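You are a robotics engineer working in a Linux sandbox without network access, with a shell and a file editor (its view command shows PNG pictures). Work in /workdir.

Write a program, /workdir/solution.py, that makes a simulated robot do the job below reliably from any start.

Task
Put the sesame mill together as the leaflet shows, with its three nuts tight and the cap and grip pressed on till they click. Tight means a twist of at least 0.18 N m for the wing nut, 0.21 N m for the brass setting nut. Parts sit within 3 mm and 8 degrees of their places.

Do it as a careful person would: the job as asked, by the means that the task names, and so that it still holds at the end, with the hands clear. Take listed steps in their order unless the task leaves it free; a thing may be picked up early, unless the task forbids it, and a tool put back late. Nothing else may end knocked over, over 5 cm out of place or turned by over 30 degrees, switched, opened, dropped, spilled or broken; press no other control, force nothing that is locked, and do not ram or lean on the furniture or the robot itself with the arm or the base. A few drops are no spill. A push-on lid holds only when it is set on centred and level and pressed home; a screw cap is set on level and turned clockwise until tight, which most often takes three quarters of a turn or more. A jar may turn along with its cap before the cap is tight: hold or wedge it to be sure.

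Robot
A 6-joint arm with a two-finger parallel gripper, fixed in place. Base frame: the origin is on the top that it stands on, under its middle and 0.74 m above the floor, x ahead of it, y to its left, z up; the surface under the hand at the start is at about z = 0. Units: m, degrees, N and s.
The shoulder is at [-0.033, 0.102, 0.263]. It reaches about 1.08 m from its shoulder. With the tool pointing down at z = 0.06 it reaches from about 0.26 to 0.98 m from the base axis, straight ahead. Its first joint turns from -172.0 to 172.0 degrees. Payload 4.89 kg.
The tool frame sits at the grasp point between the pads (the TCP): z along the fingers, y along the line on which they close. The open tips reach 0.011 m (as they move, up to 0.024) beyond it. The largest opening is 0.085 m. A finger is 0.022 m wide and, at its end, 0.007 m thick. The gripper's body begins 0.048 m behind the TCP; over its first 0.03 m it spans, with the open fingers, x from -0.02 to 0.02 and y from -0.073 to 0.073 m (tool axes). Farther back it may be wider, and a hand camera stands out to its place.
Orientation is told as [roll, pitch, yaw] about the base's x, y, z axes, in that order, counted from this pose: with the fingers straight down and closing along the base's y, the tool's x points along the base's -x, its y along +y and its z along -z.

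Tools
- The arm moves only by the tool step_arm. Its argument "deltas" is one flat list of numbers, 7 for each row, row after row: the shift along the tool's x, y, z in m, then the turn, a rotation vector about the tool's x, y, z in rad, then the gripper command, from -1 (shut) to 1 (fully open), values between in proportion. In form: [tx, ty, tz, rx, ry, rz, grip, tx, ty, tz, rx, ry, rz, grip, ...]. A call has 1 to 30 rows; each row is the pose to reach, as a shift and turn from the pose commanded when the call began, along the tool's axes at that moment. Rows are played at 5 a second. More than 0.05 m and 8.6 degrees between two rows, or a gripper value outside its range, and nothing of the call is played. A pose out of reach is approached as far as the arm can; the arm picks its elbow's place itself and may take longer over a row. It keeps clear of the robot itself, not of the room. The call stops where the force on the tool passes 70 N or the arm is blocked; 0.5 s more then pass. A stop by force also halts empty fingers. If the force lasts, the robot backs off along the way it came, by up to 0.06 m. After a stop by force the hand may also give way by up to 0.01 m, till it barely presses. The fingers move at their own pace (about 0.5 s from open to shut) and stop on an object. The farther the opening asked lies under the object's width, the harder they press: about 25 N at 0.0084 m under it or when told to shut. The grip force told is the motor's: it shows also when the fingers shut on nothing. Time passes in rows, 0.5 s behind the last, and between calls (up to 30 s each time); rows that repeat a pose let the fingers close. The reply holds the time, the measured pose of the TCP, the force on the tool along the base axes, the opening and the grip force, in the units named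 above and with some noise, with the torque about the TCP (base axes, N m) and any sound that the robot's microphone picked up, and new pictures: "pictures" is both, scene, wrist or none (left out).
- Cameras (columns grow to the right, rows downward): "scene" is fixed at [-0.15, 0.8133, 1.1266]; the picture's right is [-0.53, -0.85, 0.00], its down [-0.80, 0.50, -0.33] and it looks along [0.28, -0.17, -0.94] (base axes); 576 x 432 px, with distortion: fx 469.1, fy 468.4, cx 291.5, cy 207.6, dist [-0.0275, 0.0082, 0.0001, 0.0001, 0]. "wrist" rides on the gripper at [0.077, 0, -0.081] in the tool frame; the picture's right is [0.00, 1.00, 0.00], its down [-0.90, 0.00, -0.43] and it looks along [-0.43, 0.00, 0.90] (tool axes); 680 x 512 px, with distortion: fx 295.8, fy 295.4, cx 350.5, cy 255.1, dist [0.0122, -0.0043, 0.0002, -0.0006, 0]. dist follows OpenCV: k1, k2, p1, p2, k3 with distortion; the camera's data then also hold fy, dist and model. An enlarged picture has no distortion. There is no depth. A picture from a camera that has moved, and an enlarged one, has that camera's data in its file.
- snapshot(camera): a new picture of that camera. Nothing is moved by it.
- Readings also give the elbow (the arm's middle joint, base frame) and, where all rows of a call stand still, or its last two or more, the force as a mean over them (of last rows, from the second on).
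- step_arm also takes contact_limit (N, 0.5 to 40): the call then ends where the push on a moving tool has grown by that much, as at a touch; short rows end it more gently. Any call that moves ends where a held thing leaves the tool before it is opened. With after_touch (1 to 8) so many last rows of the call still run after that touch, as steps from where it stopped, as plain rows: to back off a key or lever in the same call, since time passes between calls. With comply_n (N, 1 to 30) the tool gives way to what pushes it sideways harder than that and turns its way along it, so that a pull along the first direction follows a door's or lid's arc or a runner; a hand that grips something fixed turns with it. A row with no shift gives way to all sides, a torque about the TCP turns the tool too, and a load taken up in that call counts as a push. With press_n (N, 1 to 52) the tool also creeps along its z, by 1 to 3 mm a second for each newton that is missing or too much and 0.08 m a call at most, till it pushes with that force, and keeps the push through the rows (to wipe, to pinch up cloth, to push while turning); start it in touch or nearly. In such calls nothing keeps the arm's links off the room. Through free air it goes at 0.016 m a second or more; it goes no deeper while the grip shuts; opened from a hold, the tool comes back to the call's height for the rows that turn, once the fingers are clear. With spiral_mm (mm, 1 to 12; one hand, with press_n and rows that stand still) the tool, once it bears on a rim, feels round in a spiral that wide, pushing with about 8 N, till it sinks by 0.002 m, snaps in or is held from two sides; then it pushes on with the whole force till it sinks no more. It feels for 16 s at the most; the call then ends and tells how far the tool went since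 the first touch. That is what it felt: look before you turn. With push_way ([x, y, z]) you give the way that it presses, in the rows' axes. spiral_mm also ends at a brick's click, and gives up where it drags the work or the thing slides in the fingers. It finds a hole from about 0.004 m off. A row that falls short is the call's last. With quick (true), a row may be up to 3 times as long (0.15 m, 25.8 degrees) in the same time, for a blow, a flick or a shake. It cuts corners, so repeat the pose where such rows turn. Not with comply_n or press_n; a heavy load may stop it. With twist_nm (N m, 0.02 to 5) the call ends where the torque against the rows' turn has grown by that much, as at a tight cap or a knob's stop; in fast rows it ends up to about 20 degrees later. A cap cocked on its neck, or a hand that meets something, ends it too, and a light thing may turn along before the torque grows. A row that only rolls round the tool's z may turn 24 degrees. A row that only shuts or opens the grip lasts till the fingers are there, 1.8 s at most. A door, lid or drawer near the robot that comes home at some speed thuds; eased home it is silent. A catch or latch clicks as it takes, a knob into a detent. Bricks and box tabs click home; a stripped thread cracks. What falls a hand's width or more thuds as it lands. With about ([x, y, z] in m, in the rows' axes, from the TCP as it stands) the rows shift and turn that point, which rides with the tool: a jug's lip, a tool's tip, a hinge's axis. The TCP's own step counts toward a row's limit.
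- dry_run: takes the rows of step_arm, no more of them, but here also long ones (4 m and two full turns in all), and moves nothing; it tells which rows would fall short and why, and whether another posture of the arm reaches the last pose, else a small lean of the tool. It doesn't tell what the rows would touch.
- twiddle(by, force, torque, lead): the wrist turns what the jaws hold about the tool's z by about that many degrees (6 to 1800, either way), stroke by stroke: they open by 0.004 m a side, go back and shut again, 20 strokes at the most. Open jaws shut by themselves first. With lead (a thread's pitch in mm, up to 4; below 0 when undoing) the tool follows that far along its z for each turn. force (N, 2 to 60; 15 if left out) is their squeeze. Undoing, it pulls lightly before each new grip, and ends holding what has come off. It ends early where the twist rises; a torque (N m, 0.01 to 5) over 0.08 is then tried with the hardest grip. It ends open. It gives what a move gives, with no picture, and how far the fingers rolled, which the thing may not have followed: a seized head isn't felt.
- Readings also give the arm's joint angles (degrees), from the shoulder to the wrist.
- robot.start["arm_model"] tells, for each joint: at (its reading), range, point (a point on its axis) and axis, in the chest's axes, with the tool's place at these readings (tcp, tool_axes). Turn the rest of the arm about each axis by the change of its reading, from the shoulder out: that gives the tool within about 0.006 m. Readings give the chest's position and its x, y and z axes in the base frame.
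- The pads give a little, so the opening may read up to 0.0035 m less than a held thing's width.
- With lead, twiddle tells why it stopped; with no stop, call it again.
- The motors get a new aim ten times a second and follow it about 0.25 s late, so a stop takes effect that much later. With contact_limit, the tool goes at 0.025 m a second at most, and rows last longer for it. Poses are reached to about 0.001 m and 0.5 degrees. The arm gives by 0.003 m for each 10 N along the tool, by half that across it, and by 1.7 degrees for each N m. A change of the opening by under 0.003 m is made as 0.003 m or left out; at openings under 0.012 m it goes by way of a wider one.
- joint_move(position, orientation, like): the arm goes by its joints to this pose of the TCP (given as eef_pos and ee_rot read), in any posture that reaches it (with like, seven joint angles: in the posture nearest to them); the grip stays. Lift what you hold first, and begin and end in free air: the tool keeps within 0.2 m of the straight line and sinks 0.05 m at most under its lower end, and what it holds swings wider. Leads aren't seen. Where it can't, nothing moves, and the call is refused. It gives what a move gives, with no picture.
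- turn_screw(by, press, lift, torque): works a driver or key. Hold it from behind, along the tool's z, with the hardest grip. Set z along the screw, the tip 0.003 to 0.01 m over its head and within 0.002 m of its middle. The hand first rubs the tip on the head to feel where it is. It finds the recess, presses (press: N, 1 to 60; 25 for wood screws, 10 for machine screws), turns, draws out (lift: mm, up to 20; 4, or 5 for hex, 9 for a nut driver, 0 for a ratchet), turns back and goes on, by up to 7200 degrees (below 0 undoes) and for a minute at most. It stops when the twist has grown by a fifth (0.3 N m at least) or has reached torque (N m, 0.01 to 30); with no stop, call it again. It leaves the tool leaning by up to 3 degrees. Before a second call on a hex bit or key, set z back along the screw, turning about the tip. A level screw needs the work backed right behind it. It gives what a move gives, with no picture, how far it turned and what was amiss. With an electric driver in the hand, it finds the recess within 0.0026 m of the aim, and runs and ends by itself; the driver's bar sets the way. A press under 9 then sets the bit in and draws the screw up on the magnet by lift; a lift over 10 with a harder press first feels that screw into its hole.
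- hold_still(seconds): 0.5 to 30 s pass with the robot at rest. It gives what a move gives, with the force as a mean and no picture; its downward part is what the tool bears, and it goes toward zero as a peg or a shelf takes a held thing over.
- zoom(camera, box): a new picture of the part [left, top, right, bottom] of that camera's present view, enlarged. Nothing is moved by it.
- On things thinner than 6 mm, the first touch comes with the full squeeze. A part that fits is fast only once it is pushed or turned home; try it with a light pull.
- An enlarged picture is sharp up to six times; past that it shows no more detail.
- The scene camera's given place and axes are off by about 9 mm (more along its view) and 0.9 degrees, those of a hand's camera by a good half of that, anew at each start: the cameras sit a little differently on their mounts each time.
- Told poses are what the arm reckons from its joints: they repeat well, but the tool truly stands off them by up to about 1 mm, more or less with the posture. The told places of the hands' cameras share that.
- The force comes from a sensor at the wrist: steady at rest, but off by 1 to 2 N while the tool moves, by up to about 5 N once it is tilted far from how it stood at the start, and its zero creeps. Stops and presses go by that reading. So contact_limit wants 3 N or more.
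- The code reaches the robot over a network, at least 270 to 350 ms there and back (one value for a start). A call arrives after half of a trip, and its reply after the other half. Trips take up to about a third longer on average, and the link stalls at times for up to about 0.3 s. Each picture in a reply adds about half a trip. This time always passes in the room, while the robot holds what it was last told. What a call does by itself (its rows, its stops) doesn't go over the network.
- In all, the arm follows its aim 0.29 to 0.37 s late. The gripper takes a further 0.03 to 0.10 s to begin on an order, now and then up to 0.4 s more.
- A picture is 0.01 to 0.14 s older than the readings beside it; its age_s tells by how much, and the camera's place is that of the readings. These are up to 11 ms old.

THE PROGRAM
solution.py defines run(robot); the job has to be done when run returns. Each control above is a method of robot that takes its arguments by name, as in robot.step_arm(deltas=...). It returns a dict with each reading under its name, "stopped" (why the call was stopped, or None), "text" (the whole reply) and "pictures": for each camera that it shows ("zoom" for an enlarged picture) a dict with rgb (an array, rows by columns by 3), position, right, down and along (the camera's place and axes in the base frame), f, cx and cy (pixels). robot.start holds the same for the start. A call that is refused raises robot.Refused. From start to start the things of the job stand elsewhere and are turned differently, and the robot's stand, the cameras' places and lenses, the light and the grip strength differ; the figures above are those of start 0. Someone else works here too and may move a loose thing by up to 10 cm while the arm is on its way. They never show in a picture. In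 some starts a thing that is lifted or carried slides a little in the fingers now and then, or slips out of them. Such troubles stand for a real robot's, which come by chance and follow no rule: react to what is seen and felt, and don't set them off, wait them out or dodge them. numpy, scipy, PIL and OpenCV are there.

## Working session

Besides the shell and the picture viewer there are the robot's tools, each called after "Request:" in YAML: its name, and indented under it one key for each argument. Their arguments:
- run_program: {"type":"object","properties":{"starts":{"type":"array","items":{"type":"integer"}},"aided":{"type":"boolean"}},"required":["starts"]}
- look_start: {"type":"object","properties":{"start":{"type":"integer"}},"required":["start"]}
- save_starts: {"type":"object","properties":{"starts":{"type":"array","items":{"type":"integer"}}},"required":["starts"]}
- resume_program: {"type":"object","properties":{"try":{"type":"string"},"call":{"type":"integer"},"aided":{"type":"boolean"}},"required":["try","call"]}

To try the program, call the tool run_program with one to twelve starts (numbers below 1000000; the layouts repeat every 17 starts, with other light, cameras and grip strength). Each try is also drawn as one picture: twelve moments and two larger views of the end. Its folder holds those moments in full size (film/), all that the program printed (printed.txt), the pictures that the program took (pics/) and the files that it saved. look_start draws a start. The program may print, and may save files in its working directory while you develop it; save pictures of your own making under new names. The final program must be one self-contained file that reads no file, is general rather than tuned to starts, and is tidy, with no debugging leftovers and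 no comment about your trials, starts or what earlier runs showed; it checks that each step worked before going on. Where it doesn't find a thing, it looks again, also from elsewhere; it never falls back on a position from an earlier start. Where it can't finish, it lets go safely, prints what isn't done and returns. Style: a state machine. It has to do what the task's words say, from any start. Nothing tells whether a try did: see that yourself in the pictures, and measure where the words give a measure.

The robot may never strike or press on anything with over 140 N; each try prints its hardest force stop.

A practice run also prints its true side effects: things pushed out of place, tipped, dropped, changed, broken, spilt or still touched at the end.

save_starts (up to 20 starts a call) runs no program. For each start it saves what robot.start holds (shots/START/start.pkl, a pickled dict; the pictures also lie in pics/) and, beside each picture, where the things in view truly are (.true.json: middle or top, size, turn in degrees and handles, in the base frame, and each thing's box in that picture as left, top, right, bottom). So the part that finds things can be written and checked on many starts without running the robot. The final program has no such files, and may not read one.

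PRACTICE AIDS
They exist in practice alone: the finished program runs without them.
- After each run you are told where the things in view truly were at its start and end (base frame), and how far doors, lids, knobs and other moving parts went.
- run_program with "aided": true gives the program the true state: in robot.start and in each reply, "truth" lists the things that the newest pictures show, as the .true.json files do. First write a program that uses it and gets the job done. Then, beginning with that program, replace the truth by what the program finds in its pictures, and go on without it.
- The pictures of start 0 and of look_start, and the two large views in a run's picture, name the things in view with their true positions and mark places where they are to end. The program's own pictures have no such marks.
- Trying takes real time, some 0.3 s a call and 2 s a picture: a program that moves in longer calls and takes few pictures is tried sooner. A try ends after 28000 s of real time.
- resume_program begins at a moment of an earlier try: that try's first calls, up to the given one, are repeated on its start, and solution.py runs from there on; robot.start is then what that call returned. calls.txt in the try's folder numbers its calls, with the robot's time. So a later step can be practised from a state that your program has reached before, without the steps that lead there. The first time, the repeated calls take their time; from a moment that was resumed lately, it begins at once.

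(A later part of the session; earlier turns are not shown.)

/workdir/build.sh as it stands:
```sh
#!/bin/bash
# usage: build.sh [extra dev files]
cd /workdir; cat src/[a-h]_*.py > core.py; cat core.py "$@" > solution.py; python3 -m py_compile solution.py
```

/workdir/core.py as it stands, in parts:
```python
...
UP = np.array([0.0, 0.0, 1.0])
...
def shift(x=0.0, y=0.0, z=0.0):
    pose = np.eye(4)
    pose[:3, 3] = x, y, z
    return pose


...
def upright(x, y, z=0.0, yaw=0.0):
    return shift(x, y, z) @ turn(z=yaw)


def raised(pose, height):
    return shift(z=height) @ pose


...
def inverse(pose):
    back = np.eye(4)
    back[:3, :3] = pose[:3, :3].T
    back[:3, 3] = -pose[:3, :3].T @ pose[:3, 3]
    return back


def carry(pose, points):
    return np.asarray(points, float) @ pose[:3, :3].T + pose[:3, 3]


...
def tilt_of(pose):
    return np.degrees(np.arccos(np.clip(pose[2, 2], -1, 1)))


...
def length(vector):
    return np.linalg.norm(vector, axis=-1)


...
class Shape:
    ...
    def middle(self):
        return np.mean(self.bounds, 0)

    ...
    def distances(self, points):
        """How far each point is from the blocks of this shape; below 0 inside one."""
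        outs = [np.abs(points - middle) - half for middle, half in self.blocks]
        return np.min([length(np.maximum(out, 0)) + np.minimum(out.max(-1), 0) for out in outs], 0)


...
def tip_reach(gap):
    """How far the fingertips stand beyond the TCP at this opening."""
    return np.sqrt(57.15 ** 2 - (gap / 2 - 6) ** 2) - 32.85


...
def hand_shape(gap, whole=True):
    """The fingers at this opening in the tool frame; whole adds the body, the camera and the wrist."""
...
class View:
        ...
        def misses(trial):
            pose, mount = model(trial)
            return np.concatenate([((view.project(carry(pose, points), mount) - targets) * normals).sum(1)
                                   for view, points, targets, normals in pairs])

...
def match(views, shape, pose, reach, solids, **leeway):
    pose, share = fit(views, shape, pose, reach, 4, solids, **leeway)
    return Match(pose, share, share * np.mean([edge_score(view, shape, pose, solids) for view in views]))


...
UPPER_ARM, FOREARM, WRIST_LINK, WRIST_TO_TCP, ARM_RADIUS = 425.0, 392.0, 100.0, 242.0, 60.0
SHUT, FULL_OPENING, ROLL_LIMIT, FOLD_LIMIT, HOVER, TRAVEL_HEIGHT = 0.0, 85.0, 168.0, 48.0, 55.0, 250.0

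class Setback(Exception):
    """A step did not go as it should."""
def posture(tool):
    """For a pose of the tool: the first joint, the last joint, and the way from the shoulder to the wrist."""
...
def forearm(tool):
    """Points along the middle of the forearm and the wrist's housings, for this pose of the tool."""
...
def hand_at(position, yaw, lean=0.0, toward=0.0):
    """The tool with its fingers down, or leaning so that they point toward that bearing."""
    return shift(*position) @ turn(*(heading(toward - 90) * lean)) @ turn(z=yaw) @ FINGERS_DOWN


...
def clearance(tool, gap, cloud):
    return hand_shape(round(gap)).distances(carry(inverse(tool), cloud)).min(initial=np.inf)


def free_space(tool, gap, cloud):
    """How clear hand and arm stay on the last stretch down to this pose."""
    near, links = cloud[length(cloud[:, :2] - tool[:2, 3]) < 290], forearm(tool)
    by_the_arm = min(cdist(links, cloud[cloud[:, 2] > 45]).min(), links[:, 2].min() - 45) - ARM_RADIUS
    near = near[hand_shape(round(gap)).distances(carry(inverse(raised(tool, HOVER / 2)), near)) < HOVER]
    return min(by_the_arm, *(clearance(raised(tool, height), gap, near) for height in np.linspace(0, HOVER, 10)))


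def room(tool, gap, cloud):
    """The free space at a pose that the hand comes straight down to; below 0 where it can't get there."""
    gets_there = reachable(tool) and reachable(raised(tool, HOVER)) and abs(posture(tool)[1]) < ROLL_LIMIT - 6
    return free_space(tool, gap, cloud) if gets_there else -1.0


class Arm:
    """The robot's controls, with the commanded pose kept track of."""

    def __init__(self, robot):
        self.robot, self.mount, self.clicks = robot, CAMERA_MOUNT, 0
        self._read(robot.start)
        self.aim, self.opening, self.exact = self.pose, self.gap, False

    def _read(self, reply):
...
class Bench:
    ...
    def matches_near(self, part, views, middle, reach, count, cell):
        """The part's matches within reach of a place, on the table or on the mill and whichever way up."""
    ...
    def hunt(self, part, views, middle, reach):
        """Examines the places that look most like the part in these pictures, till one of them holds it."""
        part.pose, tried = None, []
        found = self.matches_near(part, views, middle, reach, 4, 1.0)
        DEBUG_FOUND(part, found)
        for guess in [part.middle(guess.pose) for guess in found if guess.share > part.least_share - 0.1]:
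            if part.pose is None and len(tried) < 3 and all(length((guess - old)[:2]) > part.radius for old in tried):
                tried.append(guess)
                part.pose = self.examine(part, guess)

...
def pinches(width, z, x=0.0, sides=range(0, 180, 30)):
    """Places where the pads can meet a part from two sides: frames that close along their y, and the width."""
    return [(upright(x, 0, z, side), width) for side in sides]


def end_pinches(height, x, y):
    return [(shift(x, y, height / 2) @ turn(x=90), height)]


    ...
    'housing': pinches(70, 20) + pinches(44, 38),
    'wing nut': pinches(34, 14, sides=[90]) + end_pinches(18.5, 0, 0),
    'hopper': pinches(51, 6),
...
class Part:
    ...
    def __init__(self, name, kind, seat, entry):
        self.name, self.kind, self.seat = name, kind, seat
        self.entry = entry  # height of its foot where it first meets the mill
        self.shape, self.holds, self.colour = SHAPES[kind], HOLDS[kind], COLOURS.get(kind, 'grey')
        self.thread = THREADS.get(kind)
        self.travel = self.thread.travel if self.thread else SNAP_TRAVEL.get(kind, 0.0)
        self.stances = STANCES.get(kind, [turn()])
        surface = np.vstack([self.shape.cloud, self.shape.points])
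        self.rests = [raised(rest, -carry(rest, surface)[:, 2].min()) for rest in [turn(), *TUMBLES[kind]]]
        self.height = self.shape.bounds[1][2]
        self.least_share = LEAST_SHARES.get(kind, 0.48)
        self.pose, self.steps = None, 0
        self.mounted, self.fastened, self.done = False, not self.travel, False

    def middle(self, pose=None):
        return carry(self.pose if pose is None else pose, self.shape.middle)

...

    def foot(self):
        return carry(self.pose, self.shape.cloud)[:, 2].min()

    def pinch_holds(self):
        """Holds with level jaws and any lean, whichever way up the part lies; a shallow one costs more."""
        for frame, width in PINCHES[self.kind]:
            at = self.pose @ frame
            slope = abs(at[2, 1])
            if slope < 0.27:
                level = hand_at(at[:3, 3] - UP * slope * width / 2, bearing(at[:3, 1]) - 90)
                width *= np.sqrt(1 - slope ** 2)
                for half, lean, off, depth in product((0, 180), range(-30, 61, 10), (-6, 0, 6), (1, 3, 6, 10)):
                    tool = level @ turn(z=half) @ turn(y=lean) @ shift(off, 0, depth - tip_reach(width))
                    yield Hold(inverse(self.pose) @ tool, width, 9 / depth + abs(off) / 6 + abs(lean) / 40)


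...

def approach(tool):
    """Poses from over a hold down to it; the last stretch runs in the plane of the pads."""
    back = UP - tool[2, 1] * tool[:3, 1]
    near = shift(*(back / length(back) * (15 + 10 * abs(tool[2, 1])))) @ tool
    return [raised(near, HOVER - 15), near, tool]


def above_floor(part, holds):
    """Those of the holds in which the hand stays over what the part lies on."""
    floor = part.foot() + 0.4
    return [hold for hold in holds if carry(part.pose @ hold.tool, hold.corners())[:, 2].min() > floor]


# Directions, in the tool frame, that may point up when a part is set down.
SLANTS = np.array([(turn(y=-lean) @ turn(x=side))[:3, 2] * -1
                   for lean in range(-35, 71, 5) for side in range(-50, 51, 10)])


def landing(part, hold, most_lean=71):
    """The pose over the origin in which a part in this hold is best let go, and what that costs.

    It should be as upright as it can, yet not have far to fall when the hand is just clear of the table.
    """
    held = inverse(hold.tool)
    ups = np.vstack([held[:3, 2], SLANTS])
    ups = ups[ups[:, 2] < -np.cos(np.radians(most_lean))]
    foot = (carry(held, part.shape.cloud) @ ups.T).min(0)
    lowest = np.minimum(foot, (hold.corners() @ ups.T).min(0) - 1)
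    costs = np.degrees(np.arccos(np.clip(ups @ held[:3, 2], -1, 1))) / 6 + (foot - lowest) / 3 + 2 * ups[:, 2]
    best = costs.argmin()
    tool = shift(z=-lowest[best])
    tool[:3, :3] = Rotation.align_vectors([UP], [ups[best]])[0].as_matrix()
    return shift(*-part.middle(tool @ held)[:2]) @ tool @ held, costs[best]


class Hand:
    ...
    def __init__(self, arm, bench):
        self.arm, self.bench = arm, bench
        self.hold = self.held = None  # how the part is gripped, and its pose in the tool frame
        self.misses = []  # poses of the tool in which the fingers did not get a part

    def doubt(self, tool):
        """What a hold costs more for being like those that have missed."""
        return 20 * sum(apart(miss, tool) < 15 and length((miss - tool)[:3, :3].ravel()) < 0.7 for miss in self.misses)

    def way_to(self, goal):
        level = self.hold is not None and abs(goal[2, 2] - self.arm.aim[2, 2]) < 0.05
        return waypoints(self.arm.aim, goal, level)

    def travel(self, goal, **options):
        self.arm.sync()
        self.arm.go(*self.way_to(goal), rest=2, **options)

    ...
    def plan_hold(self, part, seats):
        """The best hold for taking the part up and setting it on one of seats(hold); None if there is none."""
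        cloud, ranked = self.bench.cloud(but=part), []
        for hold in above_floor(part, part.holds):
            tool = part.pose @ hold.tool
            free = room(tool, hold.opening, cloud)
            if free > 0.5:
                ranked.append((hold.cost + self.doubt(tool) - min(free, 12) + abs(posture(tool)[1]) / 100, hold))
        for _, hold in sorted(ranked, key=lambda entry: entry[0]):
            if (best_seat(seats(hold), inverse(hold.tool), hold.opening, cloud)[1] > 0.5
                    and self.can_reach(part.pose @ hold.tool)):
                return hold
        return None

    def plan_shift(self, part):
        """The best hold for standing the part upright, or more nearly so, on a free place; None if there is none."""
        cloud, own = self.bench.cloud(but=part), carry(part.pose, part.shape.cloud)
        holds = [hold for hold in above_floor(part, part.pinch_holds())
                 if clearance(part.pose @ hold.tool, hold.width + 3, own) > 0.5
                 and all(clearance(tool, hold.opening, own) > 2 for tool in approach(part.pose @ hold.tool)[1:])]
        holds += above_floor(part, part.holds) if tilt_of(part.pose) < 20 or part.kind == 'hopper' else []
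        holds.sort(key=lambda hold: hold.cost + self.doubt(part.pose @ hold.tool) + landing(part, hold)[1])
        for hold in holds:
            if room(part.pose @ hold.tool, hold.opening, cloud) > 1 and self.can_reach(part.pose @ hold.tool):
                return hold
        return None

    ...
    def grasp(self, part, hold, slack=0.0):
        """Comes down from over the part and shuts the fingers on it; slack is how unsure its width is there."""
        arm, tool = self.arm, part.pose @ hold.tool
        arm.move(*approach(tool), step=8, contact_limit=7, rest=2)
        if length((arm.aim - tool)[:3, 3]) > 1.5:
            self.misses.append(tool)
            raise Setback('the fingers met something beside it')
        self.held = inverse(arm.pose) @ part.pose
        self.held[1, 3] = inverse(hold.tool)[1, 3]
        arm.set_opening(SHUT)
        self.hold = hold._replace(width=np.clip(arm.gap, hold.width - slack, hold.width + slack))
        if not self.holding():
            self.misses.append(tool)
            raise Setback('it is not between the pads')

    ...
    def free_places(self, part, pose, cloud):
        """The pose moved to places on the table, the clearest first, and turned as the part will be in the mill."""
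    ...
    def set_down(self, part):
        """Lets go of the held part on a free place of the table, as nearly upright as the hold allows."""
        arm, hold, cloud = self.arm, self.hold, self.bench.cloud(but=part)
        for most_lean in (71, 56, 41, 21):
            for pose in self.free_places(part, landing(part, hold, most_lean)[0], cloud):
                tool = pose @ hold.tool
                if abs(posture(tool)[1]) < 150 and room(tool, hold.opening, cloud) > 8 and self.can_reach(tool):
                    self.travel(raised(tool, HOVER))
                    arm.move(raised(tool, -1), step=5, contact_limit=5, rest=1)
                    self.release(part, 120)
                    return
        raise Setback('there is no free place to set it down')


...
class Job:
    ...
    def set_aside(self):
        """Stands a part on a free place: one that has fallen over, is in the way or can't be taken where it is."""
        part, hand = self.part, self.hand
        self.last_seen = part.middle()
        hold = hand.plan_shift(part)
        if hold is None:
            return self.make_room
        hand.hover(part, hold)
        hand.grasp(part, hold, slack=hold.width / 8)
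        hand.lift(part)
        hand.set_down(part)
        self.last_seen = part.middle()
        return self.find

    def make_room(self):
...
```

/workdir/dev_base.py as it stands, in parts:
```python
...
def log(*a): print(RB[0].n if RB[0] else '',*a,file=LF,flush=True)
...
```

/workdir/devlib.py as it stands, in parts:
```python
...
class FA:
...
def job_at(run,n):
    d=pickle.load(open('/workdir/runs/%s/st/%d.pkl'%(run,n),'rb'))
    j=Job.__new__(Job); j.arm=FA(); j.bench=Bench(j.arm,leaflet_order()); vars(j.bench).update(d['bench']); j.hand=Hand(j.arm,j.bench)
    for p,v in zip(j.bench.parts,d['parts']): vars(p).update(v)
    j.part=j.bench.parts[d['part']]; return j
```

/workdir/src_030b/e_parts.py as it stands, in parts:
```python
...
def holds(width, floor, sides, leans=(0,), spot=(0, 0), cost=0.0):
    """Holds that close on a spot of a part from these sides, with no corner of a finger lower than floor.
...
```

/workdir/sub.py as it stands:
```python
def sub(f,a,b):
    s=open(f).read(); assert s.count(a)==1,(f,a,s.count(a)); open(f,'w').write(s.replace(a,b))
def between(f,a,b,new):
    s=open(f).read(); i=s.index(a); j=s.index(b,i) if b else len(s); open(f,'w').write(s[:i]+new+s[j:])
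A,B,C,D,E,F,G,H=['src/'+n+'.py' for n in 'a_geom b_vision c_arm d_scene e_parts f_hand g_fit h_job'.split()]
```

```bash
cd /workdir && cat > t32.py <<'E'
from devlib import *
import sys
for n in (229,252,274,295,380,464):
    j=job_at('036_start119',n); p=j.part; b=j.bench
    class F2(FA): pose=hand_at(p.middle()+UP*60,0)
    j.arm=j.hand.arm=b.arm=F2()
    h=j.hand.plan_shift(p); t=p.pose@h.tool
    print(n,'part z',p.pose[:3,2],'x',p.pose[:3,0],'tool z',t[:3,2],'y',t[:3,1],'w %.1f cost %.1f'%(h.width,h.cost),'tip in part',carry(h.tool,(0,0,tip_reach(h.width))),'tool z in part',h.tool[:3,2])
    cloud=b.cloud(but=p)
    for ml in (71,56,41,21):
        po,c=landing(p,h,ml); ok=0
        for pose in j.hand.free_places(p,po,cloud):
            tool=pose@h.tool
            if abs(posture(tool)[1])<150 and room(tool,h.opening,cloud)>8: ok=1; break
        print('   ',ml,'tilt %.0f cost %.1f foot %.1f'%(tilt_of(po),c,carry(po,p.shape.cloud)[:,2].min()),ok,tool[:3,3],tool[:3,2],tool[:3,1])
        if ok: break
E
./build.sh dev_base.py; OMP_NUM_THREADS=1 python3 t32.py; grep -A1 -E "^(25[3-9]|26[0-4]) " runs/036_start119/replies.txt | cut -c1-260
```

```text
229 part z [ 0.71 -0.71  0.  ] x [ 0.67  0.67 -0.31] tool z [ 0.  0. -1.] y [ 0.71 -0.71 -0.  ] w 18.5 cost 2.5 tip in part [-3.85 -7.56  9.25] tool z in part [ 0.31 -0.95 -0.  ]
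    71 tilt 40 cost 8.7 foot 9.8 1 [ 59.87 697.88  33.06] [-0.2   0.74 -0.64] [-0.17  0.62  0.77]
252 part z [-0.04  1.    0.  ] x [-0.95 -0.04  0.31] tool z [-0. -0. -1.] y [-0.04  1.   -0.  ] w 18.5 cost 1.5 tip in part [-1.85 -5.71  9.25] tool z in part [-0.31 -0.95 -0.  ]
    71 tilt 40 cost 8.7 foot 9.9 1 [ 43.36 697.74  33.06] [ 0.38  0.66 -0.64] [0.32 0.56 0.77]
274 part z [-0.07  1.    0.  ] x [-0.95 -0.07  0.31] tool z [-0. -0. -1.] y [-0.07  1.    0.  ] w 18.5 cost 1.5 tip in part [-1.85 -5.71  9.25] tool z in part [-0.31 -0.95 -0.  ]
    71 tilt 40 cost 8.7 foot 9.9 1 [ 43.36 697.74  33.06] [ 0.38  0.66 -0.64] [0.32 0.56 0.77]
295 part z [0.07 1.   0.  ] x [-0.95  0.06 -0.31] tool z [ 0. -0. -1.] y [ 0.07  1.   -0.  ] w 18.5 cost 1.5 tip in part [ 1.85 -5.71  9.25] tool z in part [ 0.31 -0.95 -0.  ]
    71 tilt 40 cost 8.7 foot 9.8 1 [ 54.07 696.33  33.06] [-0.2   0.74 -0.64] [-0.17  0.62  0.77]
380 part z [ 0.21  0.84 -0.5 ] x [-0.97  0.24 -0.  ] tool z [-0.04 -0.17 -0.98] y [-0.97  0.24  0.  ] w 34.0 cost 4.2 tip in part [ 0.   -4.87  9.39] tool z in part [ 0.   -0.94  0.34]
    71 tilt 75 cost 11.8 foot 2.9 1 [ 50.42 697.78  26.34] [ 0.    0.57 -0.82] [-1.  0. -0.]
464 part z [ 0.02  0.87 -0.5 ] x [-1.    0.02 -0.  ] tool z [-0.   -0.17 -0.98] y [-1.    0.02  0.  ] w 34.0 cost 4.2 tip in part [ 0.   -4.87  9.39] tool z in part [ 0.   -0.94  0.34]
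    71 tilt 75 cost 11.8 foot 2.9 1 [ 50.46 757.78  26.34] [ 0.    0.57 -0.82] [-1.  0. -0.]
253 dry_run {'deltas': 6}
   every row is in reach
254 joint_move {'position': [-0.0028450936928993086, 0.582255596388781, 0.11219521751339985], 'orientation': [0.0, 0.0, -37.03659895162742], 'like': [83.0, 28.0, 0.0, 108.5, 136.7, 90.0, 119.8]}
   time: 661.3 | eef_pos: [-0.0027, 0.5826, 0.1126] | ee_rot: [0.1, 0.1, -36.9] | contact_force: [0.4, 0.7, 0.1] | torque: [-0.1, 0.08, 0.01] | finger_gap: 0.0852 | gripper_force: 0.1 | joint angles: [82.9, 28.0, 0.0, 108.4, 136.5, 90.0, 119.8] | elbow: [0.078
255 step_arm {'deltas': 15}
   time: 665.3 | eef_pos: [-0.0029, 0.5816, 0.0799] | ee_rot: [0.1, 0.0, 2.0] | contact_force: [0.5, 0.3, 0.2] | mean force: [0.36, 0.75, -0.32] | torque: [-0.06, 0.08, 0.01] | finger_gap: 0.0291 | gripper_force: 0.0 | joint angles: [82.9, 31.4, 0.0, 109.4, 14
256 step_arm {'deltas': 10, 'contact_limit': 7}
   time: 669.1 | eef_pos: [-0.0028, 0.5822, 0.0251] | ee_rot: [0.1, 0.0, 2.0] | contact_force: [0.5, 0.2, -0.1] | mean force: [0.39, 0.02, -0.07] | torque: [-0.01, 0.1, 0.01] | finger_gap: 0.0291 | gripper_force: 0.1 | joint angles: [82.9, 37.8, 0.0, 109.9, 14
257 step_arm {'deltas': 2}
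   time: 670.8 | eef_pos: [-0.0028, 0.5821, 0.0253] | ee_rot: [0.0, 0.0, 2.0] | contact_force: [0.4, -0.2, 0.3] | mean force: [0.33, -0.3, 0.43] | torque: [-0.02, 0.07, -0.01] | finger_gap: 0.0189 | gripper_force: 35.0 | joint angles: [82.9, 37.8, 0.0, 109.9, 
258 step_arm {'deltas': 4}
   time: 672.6 | eef_pos: [-0.0029, 0.5821, 0.0408] | ee_rot: [0.0, 0.0, 2.0] | contact_force: [0.8, 0.0, -0.1] | torque: [0.01, 0.14, -0.03] | finger_gap: 0.0189 | gripper_force: 35.1 | joint angles: [82.9, 36.0, 0.0, 109.9, 145.8, 89.9, 80.9] | elbow: [0.084
259 dry_run {'deltas': 7}
   every row is in reach
260 step_arm {'deltas': 21}
   time: 678.2 | eef_pos: [0.0505, 0.6958, 0.0884] | ee_rot: [50.1, -0.1, -0.1] | contact_force: [2.6, 1.6, -0.3] | mean force: [2.46, 1.79, -0.38] | torque: [-0.12, 0.28, 0.3] | finger_gap: 0.0183 | gripper_force: 34.6 | joint angles: [75.9, 48.5, 0.0, 115.4,
261 step_arm {'deltas': 13, 'contact_limit': 5}
   time: 681.8 | eef_pos: [0.05, 0.6957, 0.0325] | ee_rot: [50.1, -0.1, -0.1] | contact_force: [2.0, 1.7, -0.1] | torque: [-0.15, 0.23, 0.23] | finger_gap: 0.0183 | gripper_force: 34.7 | joint angles: [75.9, 56.6, 0.0, 112.8, 218.6, 79.4, 80.9] | elbow: [0.139
262 step_arm {'deltas': 2}
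   time: 683.4 | eef_pos: [0.05, 0.6957, 0.0325] | ee_rot: [50.1, -0.1, -0.1] | contact_force: [2.1, 1.5, 0.0] | mean force: [1.93, 1.77, 0.0] | torque: [-0.14, 0.23, 0.24] | finger_gap: 0.03 | gripper_force: 0.1 | joint angles: [75.9, 56.6, 0.0, 112.8, 218.6,
263 step_arm {'deltas': 3}
   time: 685.0 | eef_pos: [0.0504, 0.6779, 0.0463] | ee_rot: [50.1, -0.1, -0.1] | contact_force: [2.3, 1.7, -0.1] | torque: [-0.15, 0.25, 0.26] | finger_gap: 0.03 | gripper_force: 0.1 | joint angles: [75.4, 54.0, 0.0, 116.5, 219.7, 78.9, 80.5] | elbow: [0.14, 
264 step_arm {'deltas': 3}
   time: 686.6 | eef_pos: [0.0504, 0.6781, 0.1198] | ee_rot: [50.1, -0.1, -0.1] | contact_force: [2.1, 1.5, -0.1] | torque: [-0.12, 0.24, 0.24] | finger_gap: 0.03 | gripper_force: 0.0 | joint angles: [75.4, 43.1, 0.0, 119.3, 211.6, 79.0, 80.5] | elbow: [0.1271
```

```bash
cd /workdir && ls runs | tr '\n' ' '; cat dev_turn.py; cat > t33.py <<'E'
import glob,re
for r in sorted(glob.glob('runs/*/log.txt')):
    L=open(r).read().split('\n'); seq={}
    for l in L:
        m=re.match(r'(\d+) STATE (set_aside|stand_up|put|give_up) (.*?) t=',l)
        if m: seq.setdefault(m[3],[]).append({'put':'P','give_up':'G'}.get(m[2],'>'))
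        m=re.match(r'(\d+)\s+found (.*?) [\d.]+/[\d.]+\[.*?\]t(\d+)',l)
        if m: last=m[3]
        m=re.match(r'(\d+)\s+examine (.*?) \[.*?\] ([\d.]+)',l)
        if m and float(m[3])>.55: seq.setdefault(m[2],[]).append(last)
        if 'left the tool' in l and seq: seq[list(seq)[-1]].append('!')
    out=['%s: %s'%(k,' '.join(v)) for k,v in seq.items() if '>' in v]
    if out: print(r[5:-8],' | '.join(out))
E
python3 t33.py
```

```text
002_start2 003_start5 004_start5 005_start5 006_start5 008_start22 009_start10 009_start12 009_start5 009_start8 010_start5 011_start5 012_start12 012_start4 012_start5 013_start4 014_start4 015_start4 016_start4 017_start5 018_start5 019_start4 020_start4 021_start4 022_start4 023_start2 024_start10 024_start11 024_start15 024_start8 025_start0 025_start1 025_start11 025_start12 025_start13 025_start14 025_start3 025_start4 025_start5 025_start6 025_start7 025_start9 026_start0 026_start1 026_start11 026_start2 026_start3 026_start4 026_start5 026_start6 026_start7 026_start9 027_start0 027_start1 027_start10 027_start11 027_start12 027_start13 027_start2 027_start3 027_start4 027_start6 027_start7 027_start8 028_start11 029_start17 029_start18 029_start19 029_start20 029_start21 029_start23 029_start24 029_start25 029_start26 029_start27 029_start28 029_start29 030_start0 030_start16 030_start30 030_start31 030_start32 030_start33 030_start34 030_start35 030_start36 030_start39 030_start42 030_start5 031_start100 031_start101 031_start102 031_start103 031_start104 031_start105 031_start106 031_start107 031_start108 031_start109 031_start110 031_start111 032_start105 032_start111 033_start105 033_start111 034_start102 034_start103 034_start105 034_start111 034_start112 034_start113 034_start114 034_start115 034_start116 034_start117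 034_start118 034_start119 035_start116 036_start119 037_start113 
_landing=landing
def worst(part,hold,most=71):
    held=inverse(hold.tool); ups=SLANTS[SLANTS[:,2]<-np.cos(np.radians(most))]
    foot=(carry(held,part.shape.cloud)@ups.T).min(0); lowest=np.minimum(foot,(hold.corners()@ups.T).min(0)-1)
    costs=-np.degrees(np.arccos(np.clip(ups@held[:3,2],-1,1)))/6+(foot-lowest)/8
    best=costs.argmin(); tool=shift(z=-lowest[best]+EXTRA); tool[:3,:3]=Rotation.align_vectors([UP],[ups[best]])[0].as_matrix()
    return shift(*-part.middle(tool@held)[:2])@tool@held,costs[best]
_shift=Hand.plan_shift
def plan_shift(self,part):
    h=_shift(self,part)
    if h is not None:
        t=part.pose@h.tool; pose,c=landing(part,h); ang=lambda t:(np.degrees(np.arctan2(t[2,0],-t[2,2])),np.degrees(np.arcsin(t[2,1])))
        log('  SHIFT',part.name,'from t%.0f w%.0f c%.1f pick%.0f,%.0f put%.0f,%.0f tilt%.0f fall%.0f'%(tilt_of(part.pose),h.width,h.cost,*ang(t),*ang(pose@h.tool),tilt_of(pose),carry(pose,part.shape.cloud)[:,2].min()))
    return h
Hand.plan_shift=plan_shift
def until(job,state,stop,most):
    for n in range(most):
        if state.__name__ in stop: return n
        DEBUG_STATE(job,state)
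        try: state=state()
        except (Setback,job.refusal) as e: log('  SETBACK',e); state=job.recover
        job.part.steps+=1
def run(robot):
    global landing,EXTRA
    RNG=np.random.default_rng(int(robot.start['pictures']['wrist']['rgb'].sum()))
    job=Job(Rb(robot)); job.find_mill(); job.survey(); b=job.bench
    pool=[p for p in b.parts if not p.name.startswith('second') and p.kind!='collar']
    w=np.array([{'drawer':.6,'bush':.4,'cap':.6,'spacer':.4}.get(p.kind,1) for p in pool])
    for part in [pool[i] for i in RNG.choice(len(pool),4,replace=False,p=w/w.sum())]:
        job.part=part; job.last_seen=None; log('CASE',part.name)
        if part.pose is None and until(job,job.find,('take',),5) is None: continue
        landing=worst; ok=True
        for rep in range(1 if part.kind in('bush','spacer','wing nut','runner') else RNG.choice([1,2])):
            EXTRA=RNG.uniform(10,45) if part.kind in('drawer','crank') else RNG.uniform(0,8); job.last_seen=part.middle()
            ok=until(job,job.stand_up,('take',),6) is not None
            if not ok or tilt_of(part.pose)>160: break
        landing=_landing
        if not ok: log('RESULT',part.name,'lost while tumbling'); until(job,job.recover,('find','check'),1); continue
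        t0=tilt_of(part.pose); n=until(job,job.take,('put','check'),22)
        log('RESULT',part.name,'from t%.0f'%t0,'steps',n)
        until(job,job.recover,('take','check'),3)
027_start0 hopper: > | lower disc: > | axle cap: > | brass bush: > | drawer: >
027_start1 hopper: > | lower disc: > | axle cap: > 0 0 | brass bush: > 90 > 0 0 | drawer: > > 180
027_start10 hopper: > | lower disc: > | axle cap: > | brass bush: > | drawer: >
027_start11 hopper: > | lower disc: > | axle cap: > | brass bush: > | drawer: >
027_start12 hopper: > | lower disc: > 180 > 180 > 180 > 180 > 180 > 180 > 180 | axle cap: > 0 0 | brass bush: > 0 0 | drawer: > 90 > 0 > 180 > 0 > 180 > >
027_start13 hopper: > 0 > 0 > 0 > 0 > 0 > 0 > 0 > 0 | lower disc: > 90 > | axle cap: > 90 > 180 > 90 > 0 0 0 | brass bush: > 90 > 90 > 90 > 0 0 | drawer: > 0
027_start2 hopper: > 0 > 0 0 | lower disc: > 90 > 180 > 90 > 180 > | axle cap: > 0 0 0 0 0 0 0 0 0 | brass bush: > 90 > 0 0 | drawer: >
027_start3 hopper: > | lower disc: > 180 > 90 > 180 > 90 > 90 > 90 > | axle cap: > 90 > 90 > 0 0 | brass bush: > 90 > 0 0 | drawer: > > > 0
027_start4 hopper: > 0 > 0 0 | lower disc: > 90 > 180 > 90 > 180 > | axle cap: >
027_start6 hopper: > 0 > 0 0 | lower disc: > 90 > 180 > 90 > 180 > 90 > 180 > 90 > 180 > 90 90 | axle cap: > 90 > 90 > 0 0 | brass bush: > 90 > 0 0 | drawer: > > 0 > 0
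027_start7 hopper: > 0 | lower disc: > 180 > 90 > 180 > 90 > 180 > 90 > 180 > 90 90 | axle cap: > 90 > 0 0 | brass bush: > 0 0 | drawer: > 90 > 180 > 0 > 180 >
027_start8 hopper: > | lower disc: > | axle cap: > | brass bush: > | drawer: >
029_start17 runner: > 0 0 | crank grip: > 83 > 180 > ! ! 180 > 83 > 0 0 | drawer: > > 180 > > ! ! 180 > | brass setting nut: > ! ! 0 0
029_start18 crank grip: > 83 > 0 0 | drawer: > > 180 > 0 > 180 | first spacer: > 90 > 0 0 | crank: > 90 > 90 > 0 0
029_start19 hopper: > 0 0 | crank grip: > 83 > 0 0 | axle cap: > 180 > 180 > 90 > 0 0 | lower disc: >
029_start20 housing: > 180 > 180 > > | first wing nut: > 0 0 | brass bush: > 90 > 0 0 | hopper: > 0 > 0 0
029_start21 crank: > 0 > 0 ! ! 0 | housing: > 180 > > 0 | hopper: > 0 0 | drawer: > >
029_start23 housing: > 180 > 90 > 0 0 | lower disc: > | hopper: > 0 > 0 0 | axle cap: > 180 > 139 > 139 > 139 > 139 > 139 > 139
029_start24 first wing nut: > 90 > 90 > 0 0 | brass setting nut: > 0 > 90 > 0 ! ! 0 | hopper: > 0 0 | lower disc: > > 0 0
029_start25 brass setting nut: > 90 > ! ! 180 > 90 > 0 0 | first wing nut: > 0 0 | brass bush: > 90 > 0 0 | hopper: > 0 ! ! 0
029_start26 lower disc: > 0 0 | crank: > > 0 0 | crank grip: > 83 > | brass bush: > 90 > 0 0
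029_start27 crank: > 0 0 | lower disc: > 90 | runner: > 110 > 0 0 | drawer: > > 90 > 0 180
029_start28 lower disc: > ! ! 0 > > 0 0 | drawer: > > 180 > > 0 180 | first spacer: > 90 > 0 0 | hopper: > 0 > 0 ! !
029_start29 brass setting nut: > 0 > 90 > 0 0 | crank grip: > > 83 > 0 0 | hopper: > 0 > 0 0 | first wing nut: > 90 > 90 > 90 > 90 > 90 > 90 > 90
030_start30 housing: 0 > 0 P ! 0 P
030_start36 housing: > 0 P
034_start105 brass setting nut: > 0 P
034_start111 brass setting nut: > 0 P
034_start112 brass bush: > 0 ! 0 P
034_start119 first wing nut: P ! 90 > 90 > 90 > 90 > 90 > 90 > 90 > 90 > 90 > 90 > 90 > 90 >
036_start119 first wing nut: > > 90 > 90 > 90 > 90 > 90 > 90 > 90 > 120 > 90 > 120 > 120 > 120 > 120 | brass setting nut: > ! 0 !
037_start113 brass setting nut: P ! 180 > ! 180 > 90 > 180 > 90 > 0 P
```

```bash
cd /workdir && cat > t34.py <<'E'
"""offline: the hold and landing chosen for every way a part may lie"""
from devlib import *
import sys,time
j=job_at('034_start119',180); b=j.bench
for p in b.parts: p.pose=None
class F2(FA): pose=hand_at((100,450,80),0)
j.arm=j.hand.arm=b.arm=F2()
ang=lambda t:(np.degrees(np.arctan2(t[2,0],-t[2,2])),np.degrees(np.arcsin(t[2,1])))
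for p in b.parts:
    if p.name.startswith('second') or (sys.argv[1:] and p.kind not in sys.argv[1:]): continue
    p.tries=[]
    for rest in p.rests[1:]:
        out=[]
        for yaw in (20,140,260):
            p.pose=upright(120,420,0,yaw)@rest; t0=time.time()
            h=j.hand.plan_shift(p)
            if h is None: out.append('none'); continue
            t=p.pose@h.tool; cloud=b.cloud(but=p)
            for ml in (71,56,41,21):
                po,c=landing(p,h,ml)
                if any(abs(posture(q@h.tool)[1])<150 and room(q@h.tool,h.opening,cloud)>8 for q in j.hand.free_places(p,po,cloud)): break
            out.append('w%.0f c%.1f pick%.0f,%.0f put%.0f,%.0f tilt%.0f fall%.0f %.0fs'%(h.width,h.cost,*ang(t),*ang(po@h.tool),tilt_of(po),carry(po,p.shape.cloud)[:,2].min(),time.time()-t0))
        print('%-9s t%3.0f'%(p.kind,tilt_of(rest)),' | '.join(out),flush=True)
    p.pose=None
E
OMP_NUM_THREADS=1 python3 t34.py
```

```text
drawer    t 90 w34 c0.9 pick-0,0 put-0,50 tilt40 fall0 1s | w34 c0.9 pick0,0 put-0,50 tilt40 fall0 1s | w34 c0.9 pick-0,-0 put-0,50 tilt40 fall0 1s
drawer    t 90 w34 c0.9 pick-0,0 put0,50 tilt40 fall0 1s | w34 c0.9 pick0,-0 put-0,50 tilt40 fall0 1s | w34 c0.9 pick-0,-0 put-0,50 tilt40 fall0 1s
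drawer    t180 w52 c1.6 pick-30,0 put70,0 tilt80 fall-0 4s | w52 c1.6 pick-30,0 put70,0 tilt80 fall-0 4s | w52 c1.6 pick-30,-0 put70,-0 tilt80 fall-0 4s
drawer    t 90 w52 c1.9 pick40,-0 put-50,-0 tilt0 fall-0 5s | w52 c1.9 pick40,0 put-50,-0 tilt0 fall-0 5s | w52 c1.4 pick-20,-0 put55,-0 tilt15 fall-0 9s
bush      t 90 w16 c3.5 pick-20,0 put65,-0 tilt5 fall5 0s | w16 c5.0 pick40,0 put-50,-0 tilt0 fall11 0s | w16 c3.5 pick-20,0 put65,0 tilt5 fall5 0s
disc      t 90 w56 c2.4 pick-20,0 put65,-0 tilt5 fall2 0s | w56 c2.5 pick40,0 put-35,0 tilt15 fall-0 0s | w56 c2.4 pick-20,0 put65,0 tilt5 fall2 0s
disc      t 90 w54 c2.6 pick-30,-0 put65,0 tilt5 fall1 1s | w54 c2.5 pick40,-0 put-35,-0 tilt15 fall2 1s | w54 c2.6 pick-30,-0 put65,0 tilt5 fall1 1s
disc      t 90 w50 c2.4 pick-20,-0 put65,-0 tilt5 fall2 0s | w50 c2.5 pick40,0 put-35,0 tilt15 fall-0 0s | w50 c2.4 pick-20,-0 put65,0 tilt5 fall2 0s
disc      t 90 w54 c2.6 pick-30,0 put65,-0 tilt5 fall1 1s | w54 c2.5 pick40,-0 put-35,-0 tilt15 fall2 1s | w54 c2.6 pick-30,0 put65,-0 tilt5 fall1 1s
disc      t180 w50 c4.8 pick-30,0 put55,0 tilt95 fall-0 5s | w50 c4.8 pick-30,0 put55,0 tilt95 fall-0 5s | w50 c4.8 pick-30,-0 put55,-0 tilt95 fall-0 5s
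runner    t110 w20 c2.6 pick-30,0 put70,-0 tilt10 fall-0 1s | w56 c1.9 pick40,-0 put-35,0 tilt35 fall-0 1s | w20 c2.8 pick50,0 put-60,-0 tilt0 fall-0 1s
housing   t 90 w69 c2.6 pick-30,-0 put60,0 tilt0 fall-0 1s | w69 c2.5 pick40,0 put-50,-0 tilt0 fall-0 1s | w69 c2.5 pick40,-0 put-50,-0 tilt0 fall-0 1s
housing   t 90 w70 c2.2 pick-30,0 put60,-0 tilt0 fall-0 1s | w70 c2.5 pick40,0 put-50,-0 tilt0 fall-0 1s | w70 c2.5 pick40,0 put-50,-0 tilt0 fall-0 1s
housing   t 90 w69 c2.6 pick-30,0 put60,0 tilt0 fall0 1s | w69 c2.5 pick40,0 put-50,0 tilt0 fall-0 1s | w69 c2.5 pick40,-0 put-50,-0 tilt0 fall-0 1s
housing   t137 none | none | none
housing   t180 w70 c1.6 pick-30,0 put70,0 tilt80 fall-0 2s | w70 c1.6 pick-30,0 put70,0 tilt80 fall-0 2s | w70 c1.6 pick-30,-0 put70,-0 tilt80 fall0 2s
spacer    t 90 w16 c3.5 pick-20,0 put65,-0 tilt5 fall6 0s | w16 c5.0 pick40,0 put-50,-0 tilt0 fall11 0s | w16 c3.5 pick-20,0 put65,0 tilt5 fall6 0s
wing nut  t 90 w18 c1.5 pick0,0 put-0,50 tilt40 fall10 0s | w18 c1.5 pick0,0 put0,50 tilt40 fall10 0s | w18 c1.5 pick-0,0 put-0,50 tilt40 fall10 0s
wing nut  t 90 w18 c1.5 pick0,0 put0,50 tilt40 fall10 0s | w18 c1.5 pick-0,0 put-0,50 tilt40 fall10 0s | w18 c1.5 pick0,-0 put0,50 tilt40 fall10 0s
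wing nut  t120 w34 c3.0 pick0,-0 put65,-0 tilt55 fall-0 0s | w34 c4.2 pick10,0 put-35,-0 tilt75 fall3 0s | w34 c3.0 pick0,-0 put65,0 tilt55 fall-0 0s
hopper    t 58 w3 c0.0 pick66,-22 put0,-45 tilt0 fall0 0s | w3 c0.0 pick66,-22 put0,-45 tilt0 fall0 0s | w3 c0.0 pick47,-4 put0,-45 tilt0 fall0 0s
hopper    t180 w51 c2.2 pick-30,0 put70,-0 tilt80 fall-0 1s | w51 c2.2 pick-30,0 put70,0 tilt80 fall-0 1s | w51 c2.2 pick-30,0 put70,-0 tilt80 fall-0 2s
crank     t 90 w12 c0.9 pick-0,0 put-5,50 tilt40 fall-0 0s | w12 c0.9 pick0,-0 put-5,50 tilt40 fall-0 0s | w12 c0.9 pick0,0 put-5,50 tilt40 fall-0 0s
crank     t 90 w12 c0.9 pick0,-0 put5,50 tilt40 fall-0 0s | w12 c0.9 pick-0,-0 put5,50 tilt40 fall-0 0s | w12 c0.9 pick0,0 put-5,-50 tilt40 fall-0 0s
crank     t172 w14 c2.2 pick-30,-0 put70,0 tilt72 fall-0 0s | w14 c2.2 pick-30,-0 put70,0 tilt72 fall-0 0s | w14 c2.0 pick-20,0 put70,0 tilt82 fall-0 0s
collar    t 90 w22 c2.0 pick-20,0 put65,-0 tilt5 fall9 0s | w22 c4.0 pick40,0 put-50,-0 tilt0 fall9 0s | w22 c2.0 pick-20,0 put65,0 tilt5 fall9 0s
nut       t 90 w32 c3.2 pick-30,0 put60,-0 tilt0 fall0 0s | w32 c2.5 pick40,0 put-50,-0 tilt0 fall6 0s | w32 c3.2 pick-30,0 put60,-0 tilt0 fall-0 0s
nut       t180 w32 c4.5 pick-20,0 put65,-0 tilt95 fall1 0s | w32 c4.5 pick-20,0 put65,-0 tilt95 fall1 0s | w32 c4.5 pick-20,-0 put65,0 tilt95 fall1 0s
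cap       t 90 w16 c3.5 pick-20,0 put65,-0 tilt5 fall7 0s | w16 c5.0 pick40,0 put-50,-0 tilt0 fall12 0s | w16 c3.5 pick-20,0 put65,0 tilt5 fall7 0s
cap       t139 w16 c3.8 pick-30,0 put65,0 tilt44 fall3 0s | w16 c4.0 pick40,0 put-35,0 tilt64 fall1 0s | w16 c3.8 pick-30,-0 put65,-0 tilt44 fall3 0s
cap       t180 w16 c3.8 pick-30,0 put65,0 tilt85 fall4 1s | w16 c3.8 pick-30,0 put65,0 tilt85 fall4 1s | w16 c3.8 pick-30,-0 put65,-0 tilt85 fall4 1s
grip      t 83 w27 c1.4 pick-20,-0 put63,-0 tilt0 fall0 0s | w27 c2.2 pick30,-0 put-53,-0 tilt0 fall0 0s | w27 c1.4 pick-20,-0 put63,0 tilt0 fall-0 0s
grip      t146 w27 c2.2 pick-30,0 put70,0 tilt46 fall0 0s | w27 c2.9 pick40,0 put-35,-0 tilt71 fall1 1s | w27 c2.2 pick-30,0 put70,0 tilt46 fall0 0s
grip      t180 w21 c3.0 pick60,0 put-35,0 tilt85 fall0 2s | w21 c3.0 pick60,0 put-35,-0 tilt85 fall0 2s | w21 c3.0 pick60,0 put-35,0 tilt85 fall0 2s
```

```bash
cd /workdir && cp -r src src_036 && python3 - <<'E'
from sub import *
between(F,'def approach(tool):','def above_floor','')
between(C,'def free_space(tool, gap, cloud):','class Arm:','''def approach(tool):
    """Poses from over a hold down to it; the last stretch runs in the plane of the pads, at a low angle along them."""
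    back = UP - tool[2, 1] * tool[:3, 1]
    back = -25 * tool[:3, 2] if abs(tool[2, 0]) > 0.7 else back / length(back) * (15 + 10 * abs(tool[2, 1]))
    return [shift(*(back + HOVER * UP)) @ tool, shift(*back) @ tool, tool]


def free_space(tool, gap, cloud):
    """How clear hand and arm stay on the last stretch down to this pose."""
    near, links = cloud[length(cloud[:, :2] - tool[:2, 3]) < 290], forearm(tool)
    by_the_arm = min(cdist(links, cloud[cloud[:, 2] > 45]).min(), links[:, 2].min() - 45) - ARM_RADIUS
    near = near[hand_shape(round(gap)).distances(carry(inverse(raised(tool, HOVER / 2)), near)) < HOVER]
    return min(by_the_arm, *(clearance(raised(tool, height), gap, near) for height in np.linspace(0, HOVER, 8)))


def room(tool, gap, cloud):
    """The free space on the way to a hold and from it; below 0 where the hand can't get there."""
    way = approach(tool)
    if not all(map(reachable, way)) or abs(posture(tool)[1]) > ROLL_LIMIT - 6:
        return -1.0
    return min(free_space(pose, gap, cloud) for pose in way[1:])


''')
sub(C,'0.0, 85.0, 168.0, 48.0, 55.0, 250.0','0.0, 85.0, 168.0, 48.0, 40.0, 250.0')
sub(F,'self.travel(raised(tool, HOVER))','self.travel(raised(tool, HOVER + 15))')
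# feedback from earlier attempts
between(F,"        self.misses = []","    def way_to","\n")
sub(F,"hold.cost + self.doubt(tool) - min(free, 12)","part.cost_of(hold) - min(free, 12)")
sub(F,'''        holds.sort(key=lambda hold: hold.cost + self.doubt(part.pose @ hold.tool) + landing(part, hold)[1])
        for hold in holds:
''','''        for hold in sorted(holds, key=lambda hold: part.cost_of(hold) + landing(part, hold)[1]):
''')
sub(F,'''            self.misses.append(tool)
            raise Setback('the fingers met''','''            part.doubts.append((hold, 20))
            raise Setback('the fingers met''')
sub(F,'''            self.misses.append(tool)
            raise Setback('it is not between''','''            part.doubts.append((hold, 8))
            raise Setback('it is not between''')
sub(E,'''        self.pose, self.steps = None, 0
''','''        self.pose, self.steps = None, 0
        self.doubts = []  # holds that have not served, and what any like them now cost more
''')
sub(E,'''    def pinch_holds(self):''','''    def cost_of(self, hold):
        def alike(tool):
            return length((tool - hold.tool)[:3, 3]) < 15 and length((tool - hold.tool)[:3, :3].ravel()) < 0.6

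        return hold.cost + sum(extra for old, extra in self.doubts if alike(old.tool))

    def pinch_holds(self):''')
sub(E,"product((0, 180), range(-30, 61, 10), (-6, 0, 6), (1, 3, 6, 10))","product((0, 180), range(-30, 61, 10), (-7, 0, 7), (1, 2, 3, 6, 10))")
sub(E,"pinches(34, 14, sides=[90]) + end_pinches(18.5, 0, 0)","pinches(34, 12, sides=[84, 90, 96]) + end_pinches(18.5, 0, 0)")
sub(F,'''    costs = np.degrees(np.arccos(np.clip(ups @ held[:3, 2], -1, 1))) / 6 + (foot - lowest) / 3 + 2 * ups[:, 2]
''','''    tilts = np.degrees(np.arccos(np.clip(ups @ held[:3, 2], -1, 1)))
    costs = tilts / 6 + 6 * (tilts > 33) + (foot - lowest) / 3 + 2 * ups[:, 2]
''')
sub(H,'''        hand.set_down(part)
        self.last_seen = part.middle()
        return self.find
''','''        if tilt_of(part.pose) > 20:  # should it come to lie like this again, another hold is due
            part.doubts.append((hold, 4))
        hand.set_down(part)
        self.last_seen = part.middle()
        return self.find
''')
sub(D,'''        found = self.matches_near(part, views, middle, reach, 4, 1.0)
''','''        found = self.matches_near(part, views, middle, reach, 4, 1.0)
        found.sort(key=lambda guess: -guess.merit / (1 + (part.foot(guess.pose) > 4)))  # the mill's own edges mislead
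''')
sub(E,'''    def foot(self):
        return carry(self.pose, self.shape.cloud)[:, 2].min()
''','''    def foot(self, pose=None):
        return carry(self.pose if pose is None else pose, self.shape.cloud)[:, 2].min()
''')
E
grep -n HOVER src/*; sed -i 's/p.tries=\[\]/p.doubts=[]/' t34.py; ./build.sh dev_base.py; OMP_NUM_THREADS=1 python3 t34.py
```

```text
src/c_arm.py:6:SHUT, FULL_OPENING, ROLL_LIMIT, FOLD_LIMIT, HOVER, TRAVEL_HEIGHT = 0.0, 85.0, 168.0, 48.0, 40.0, 250.0
src/c_arm.py:113:    return [shift(*(back + HOVER * UP)) @ tool, shift(*back) @ tool, tool]
src/c_arm.py:120:    near = near[hand_shape(round(gap)).distances(carry(inverse(raised(tool, HOVER / 2)), near)) < HOVER]
src/c_arm.py:121:    return min(by_the_arm, *(clearance(raised(tool, height), gap, near) for height in np.linspace(0, HOVER, 8)))
src/f_hand.py:198:                    self.travel(raised(tool, HOVER + 15))
drawer    t 90 w34 c0.9 pick-0,0 put-0,50 tilt40 fall0 2s | w34 c0.9 pick0,0 put-0,50 tilt40 fall0 2s | w34 c0.9 pick-0,-0 put-0,50 tilt40 fall0 2s
drawer    t 90 w34 c0.9 pick-0,0 put0,50 tilt40 fall0 2s | w34 c0.9 pick0,-0 put-0,50 tilt40 fall0 2s | w34 c0.9 pick-0,-0 put-0,50 tilt40 fall0 2s
drawer    t180 w52 c1.6 pick-30,0 put70,0 tilt80 fall-0 5s | w52 c1.6 pick-30,0 put70,0 tilt80 fall-0 5s | w52 c1.6 pick-30,-0 put70,-0 tilt80 fall-0 5s
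drawer    t 90 w52 c1.9 pick40,-0 put-50,-0 tilt0 fall-0 6s | w52 c1.9 pick40,0 put-50,-0 tilt0 fall-0 6s | w52 c1.4 pick-20,-0 put55,-0 tilt15 fall-0 13s
bush      t 90 w16 c3.5 pick-20,0 put65,-0 tilt5 fall5 0s | w16 c3.7 pick40,0 put-50,-0 tilt0 fall13 0s | w16 c3.5 pick-20,0 put65,0 tilt5 fall5 0s
disc      t 90 w56 c2.6 pick-20,0 put65,-0 tilt5 fall1 0s | w56 c2.5 pick40,0 put-35,0 tilt15 fall-0 1s | w56 c2.6 pick-20,0 put65,0 tilt5 fall1 0s
disc      t 90 w54 c2.8 pick-30,-0 put65,0 tilt5 fall0 1s | w54 c2.5 pick40,-0 put-35,-0 tilt15 fall2 1s | w54 c2.8 pick-30,-0 put65,0 tilt5 fall0 1s
disc      t 90 w50 c2.6 pick-20,-0 put65,-0 tilt5 fall1 0s | w50 c2.5 pick40,0 put-35,0 tilt15 fall-0 1s | w50 c2.6 pick-20,-0 put65,0 tilt5 fall1 0s
disc      t 90 w54 c2.8 pick-30,0 put65,-0 tilt5 fall0 1s | w54 c2.5 pick40,-0 put-35,-0 tilt15 fall2 1s | w54 c2.8 pick-30,0 put65,-0 tilt5 fall0 1s
disc      t180 w50 c4.9 pick-30,0 put55,0 tilt95 fall-0 8s | w50 c4.9 pick-30,0 put55,0 tilt95 fall-0 7s | w50 c4.9 pick-30,-0 put55,-0 tilt95 fall-0 8s
runner    t110 w20 c2.8 pick-30,0 put70,-0 tilt10 fall-0 1s | w56 c1.9 pick40,-0 put-35,0 tilt35 fall-0 3s | w20 c2.8 pick50,0 put-60,-0 tilt0 fall-0 1s
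housing   t 90 w69 c2.8 pick-30,-0 put60,0 tilt0 fall0 1s | w69 c2.5 pick40,0 put-50,-0 tilt0 fall-0 1s | w69 c2.5 pick40,-0 put-50,-0 tilt0 fall-0 1s
housing   t 90 w70 c2.2 pick-30,0 put60,-0 tilt0 fall-0 1s | w70 c2.5 pick40,0 put-50,-0 tilt0 fall-0 1s | w70 c2.5 pick40,0 put-50,-0 tilt0 fall-0 1s
housing   t 90 w69 c2.8 pick-30,0 put60,0 tilt0 fall0 1s | w69 c2.5 pick40,0 put-50,0 tilt0 fall-0 1s | w69 c2.5 pick40,-0 put-50,-0 tilt0 fall-0 1s
housing   t137 none | none | w44 c5.4 pick50,0 put-35,-0 tilt52 fall0 1s
housing   t180 w70 c1.6 pick-30,0 put70,0 tilt80 fall-0 3s | w70 c1.6 pick-30,0 put70,0 tilt80 fall-0 3s | w70 c1.6 pick-30,-0 put70,-0 tilt80 fall0 3s
spacer    t 90 w16 c3.5 pick-20,0 put65,-0 tilt5 fall6 0s | w16 c3.7 pick40,0 put-50,-0 tilt0 fall14 0s | w16 c3.5 pick-20,0 put65,0 tilt5 fall6 0s
wing nut  t 90 w33 c4.5 pick0,0 put65,0 tilt25 fall0 0s | w33 c10.9 pick30,0 put-35,-0 tilt25 fall-0 0s | w33 c4.5 pick0,-0 put65,-0 tilt25 fall-0 0s
wing nut  t 90 w33 c4.5 pick0,-0 put65,-0 tilt25 fall-0 0s | w33 c10.9 pick30,-0 put-35,-0 tilt25 fall-0 0s | w33 c4.5 pick0,-0 put65,-0 tilt25 fall-0 0s
wing nut  t120 w34 c4.9 pick-30,-0 put65,0 tilt25 fall5 0s | w34 c5.2 pick40,0 put-35,-0 tilt45 fall0 0s | w34 c4.9 pick-30,-0 put65,0 tilt25 fall5 0s
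hopper    t 58 w3 c0.0 pick66,-22 put0,-45 tilt0 fall0 0s | w3 c0.0 pick66,-22 put0,-45 tilt0 fall0 0s | w3 c0.0 pick37,3 put0,-45 tilt0 fall0 0s
hopper    t180 w51 c2.2 pick-30,0 put70,-0 tilt80 fall-0 2s | w51 c2.2 pick-30,0 put70,0 tilt80 fall-0 2s | w51 c2.2 pick-30,0 put70,-0 tilt80 fall-0 2s
crank     t 90 w12 c0.9 pick-0,0 put-5,50 tilt40 fall-0 1s | w12 c0.9 pick0,-0 put-5,50 tilt40 fall-0 1s | w12 c0.9 pick0,0 put-5,50 tilt40 fall-0 1s
crank     t 90 w12 c0.9 pick0,-0 put5,50 tilt40 fall-0 1s | w12 c0.9 pick-0,-0 put5,50 tilt40 fall-0 1s | w12 c0.9 pick0,0 put-5,-50 tilt40 fall-0 1s
crank     t172 w14 c2.2 pick-30,-0 put70,0 tilt72 fall-0 1s | w14 c2.2 pick-30,-0 put70,0 tilt72 fall-0 1s | w14 c2.0 pick-20,0 put70,0 tilt82 fall-0 1s
collar    t 90 w22 c2.9 pick-10,0 put65,-0 tilt15 fall1 0s | w22 c4.0 pick40,0 put-50,-0 tilt0 fall9 0s | w22 c2.9 pick-10,0 put65,-0 tilt15 fall1 0s
nut       t 90 w32 c3.4 pick-30,0 put60,-0 tilt0 fall0 0s | w32 c2.5 pick40,0 put-50,-0 tilt0 fall6 0s | w32 c3.4 pick-30,0 put60,-0 tilt0 fall-0 0s
nut       t180 w32 c4.9 pick-30,0 put65,-0 tilt85 fall2 0s | w32 c4.9 pick-30,0 put65,0 tilt85 fall2 1s | w32 c4.9 pick-30,0 put65,-0 tilt85 fall2 1s
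cap       t 90 w16 c3.5 pick-20,0 put65,-0 tilt5 fall7 0s | w16 c3.7 pick40,0 put-50,-0 tilt0 fall15 0s | w16 c3.5 pick-20,0 put65,0 tilt5 fall7 0s
cap       t139 w16 c3.8 pick-30,0 put65,0 tilt44 fall3 0s | w16 c4.0 pick40,0 put-35,0 tilt64 fall1 0s | w16 c3.8 pick-30,-0 put65,-0 tilt44 fall3 0s
cap       t180 w16 c3.8 pick-30,0 put65,0 tilt85 fall4 1s | w16 c3.8 pick-30,0 put65,0 tilt85 fall4 1s | w16 c3.8 pick-30,-0 put65,-0 tilt85 fall4 1s
grip      t 83 w27 c1.4 pick-20,-0 put63,-0 tilt0 fall0 0s | w27 c2.2 pick30,-0 put-53,-0 tilt0 fall0 0s | w27 c1.4 pick-20,-0 put63,0 tilt0 fall-0 0s
grip      t146 w27 c2.2 pick-30,0 put70,0 tilt46 fall0 0s | w27 c3.1 pick40,0 put-35,-0 tilt71 fall1 1s | w27 c2.2 pick-30,0 put70,0 tilt46 fall0 0s
grip      t180 w21 c3.0 pick60,0 put-35,0 tilt85 fall0 2s | w21 c3.0 pick60,0 put-35,-0 tilt85 fall0 2s | w21 c3.0 pick60,-0 put-35,0 tilt85 fall0 2s
```

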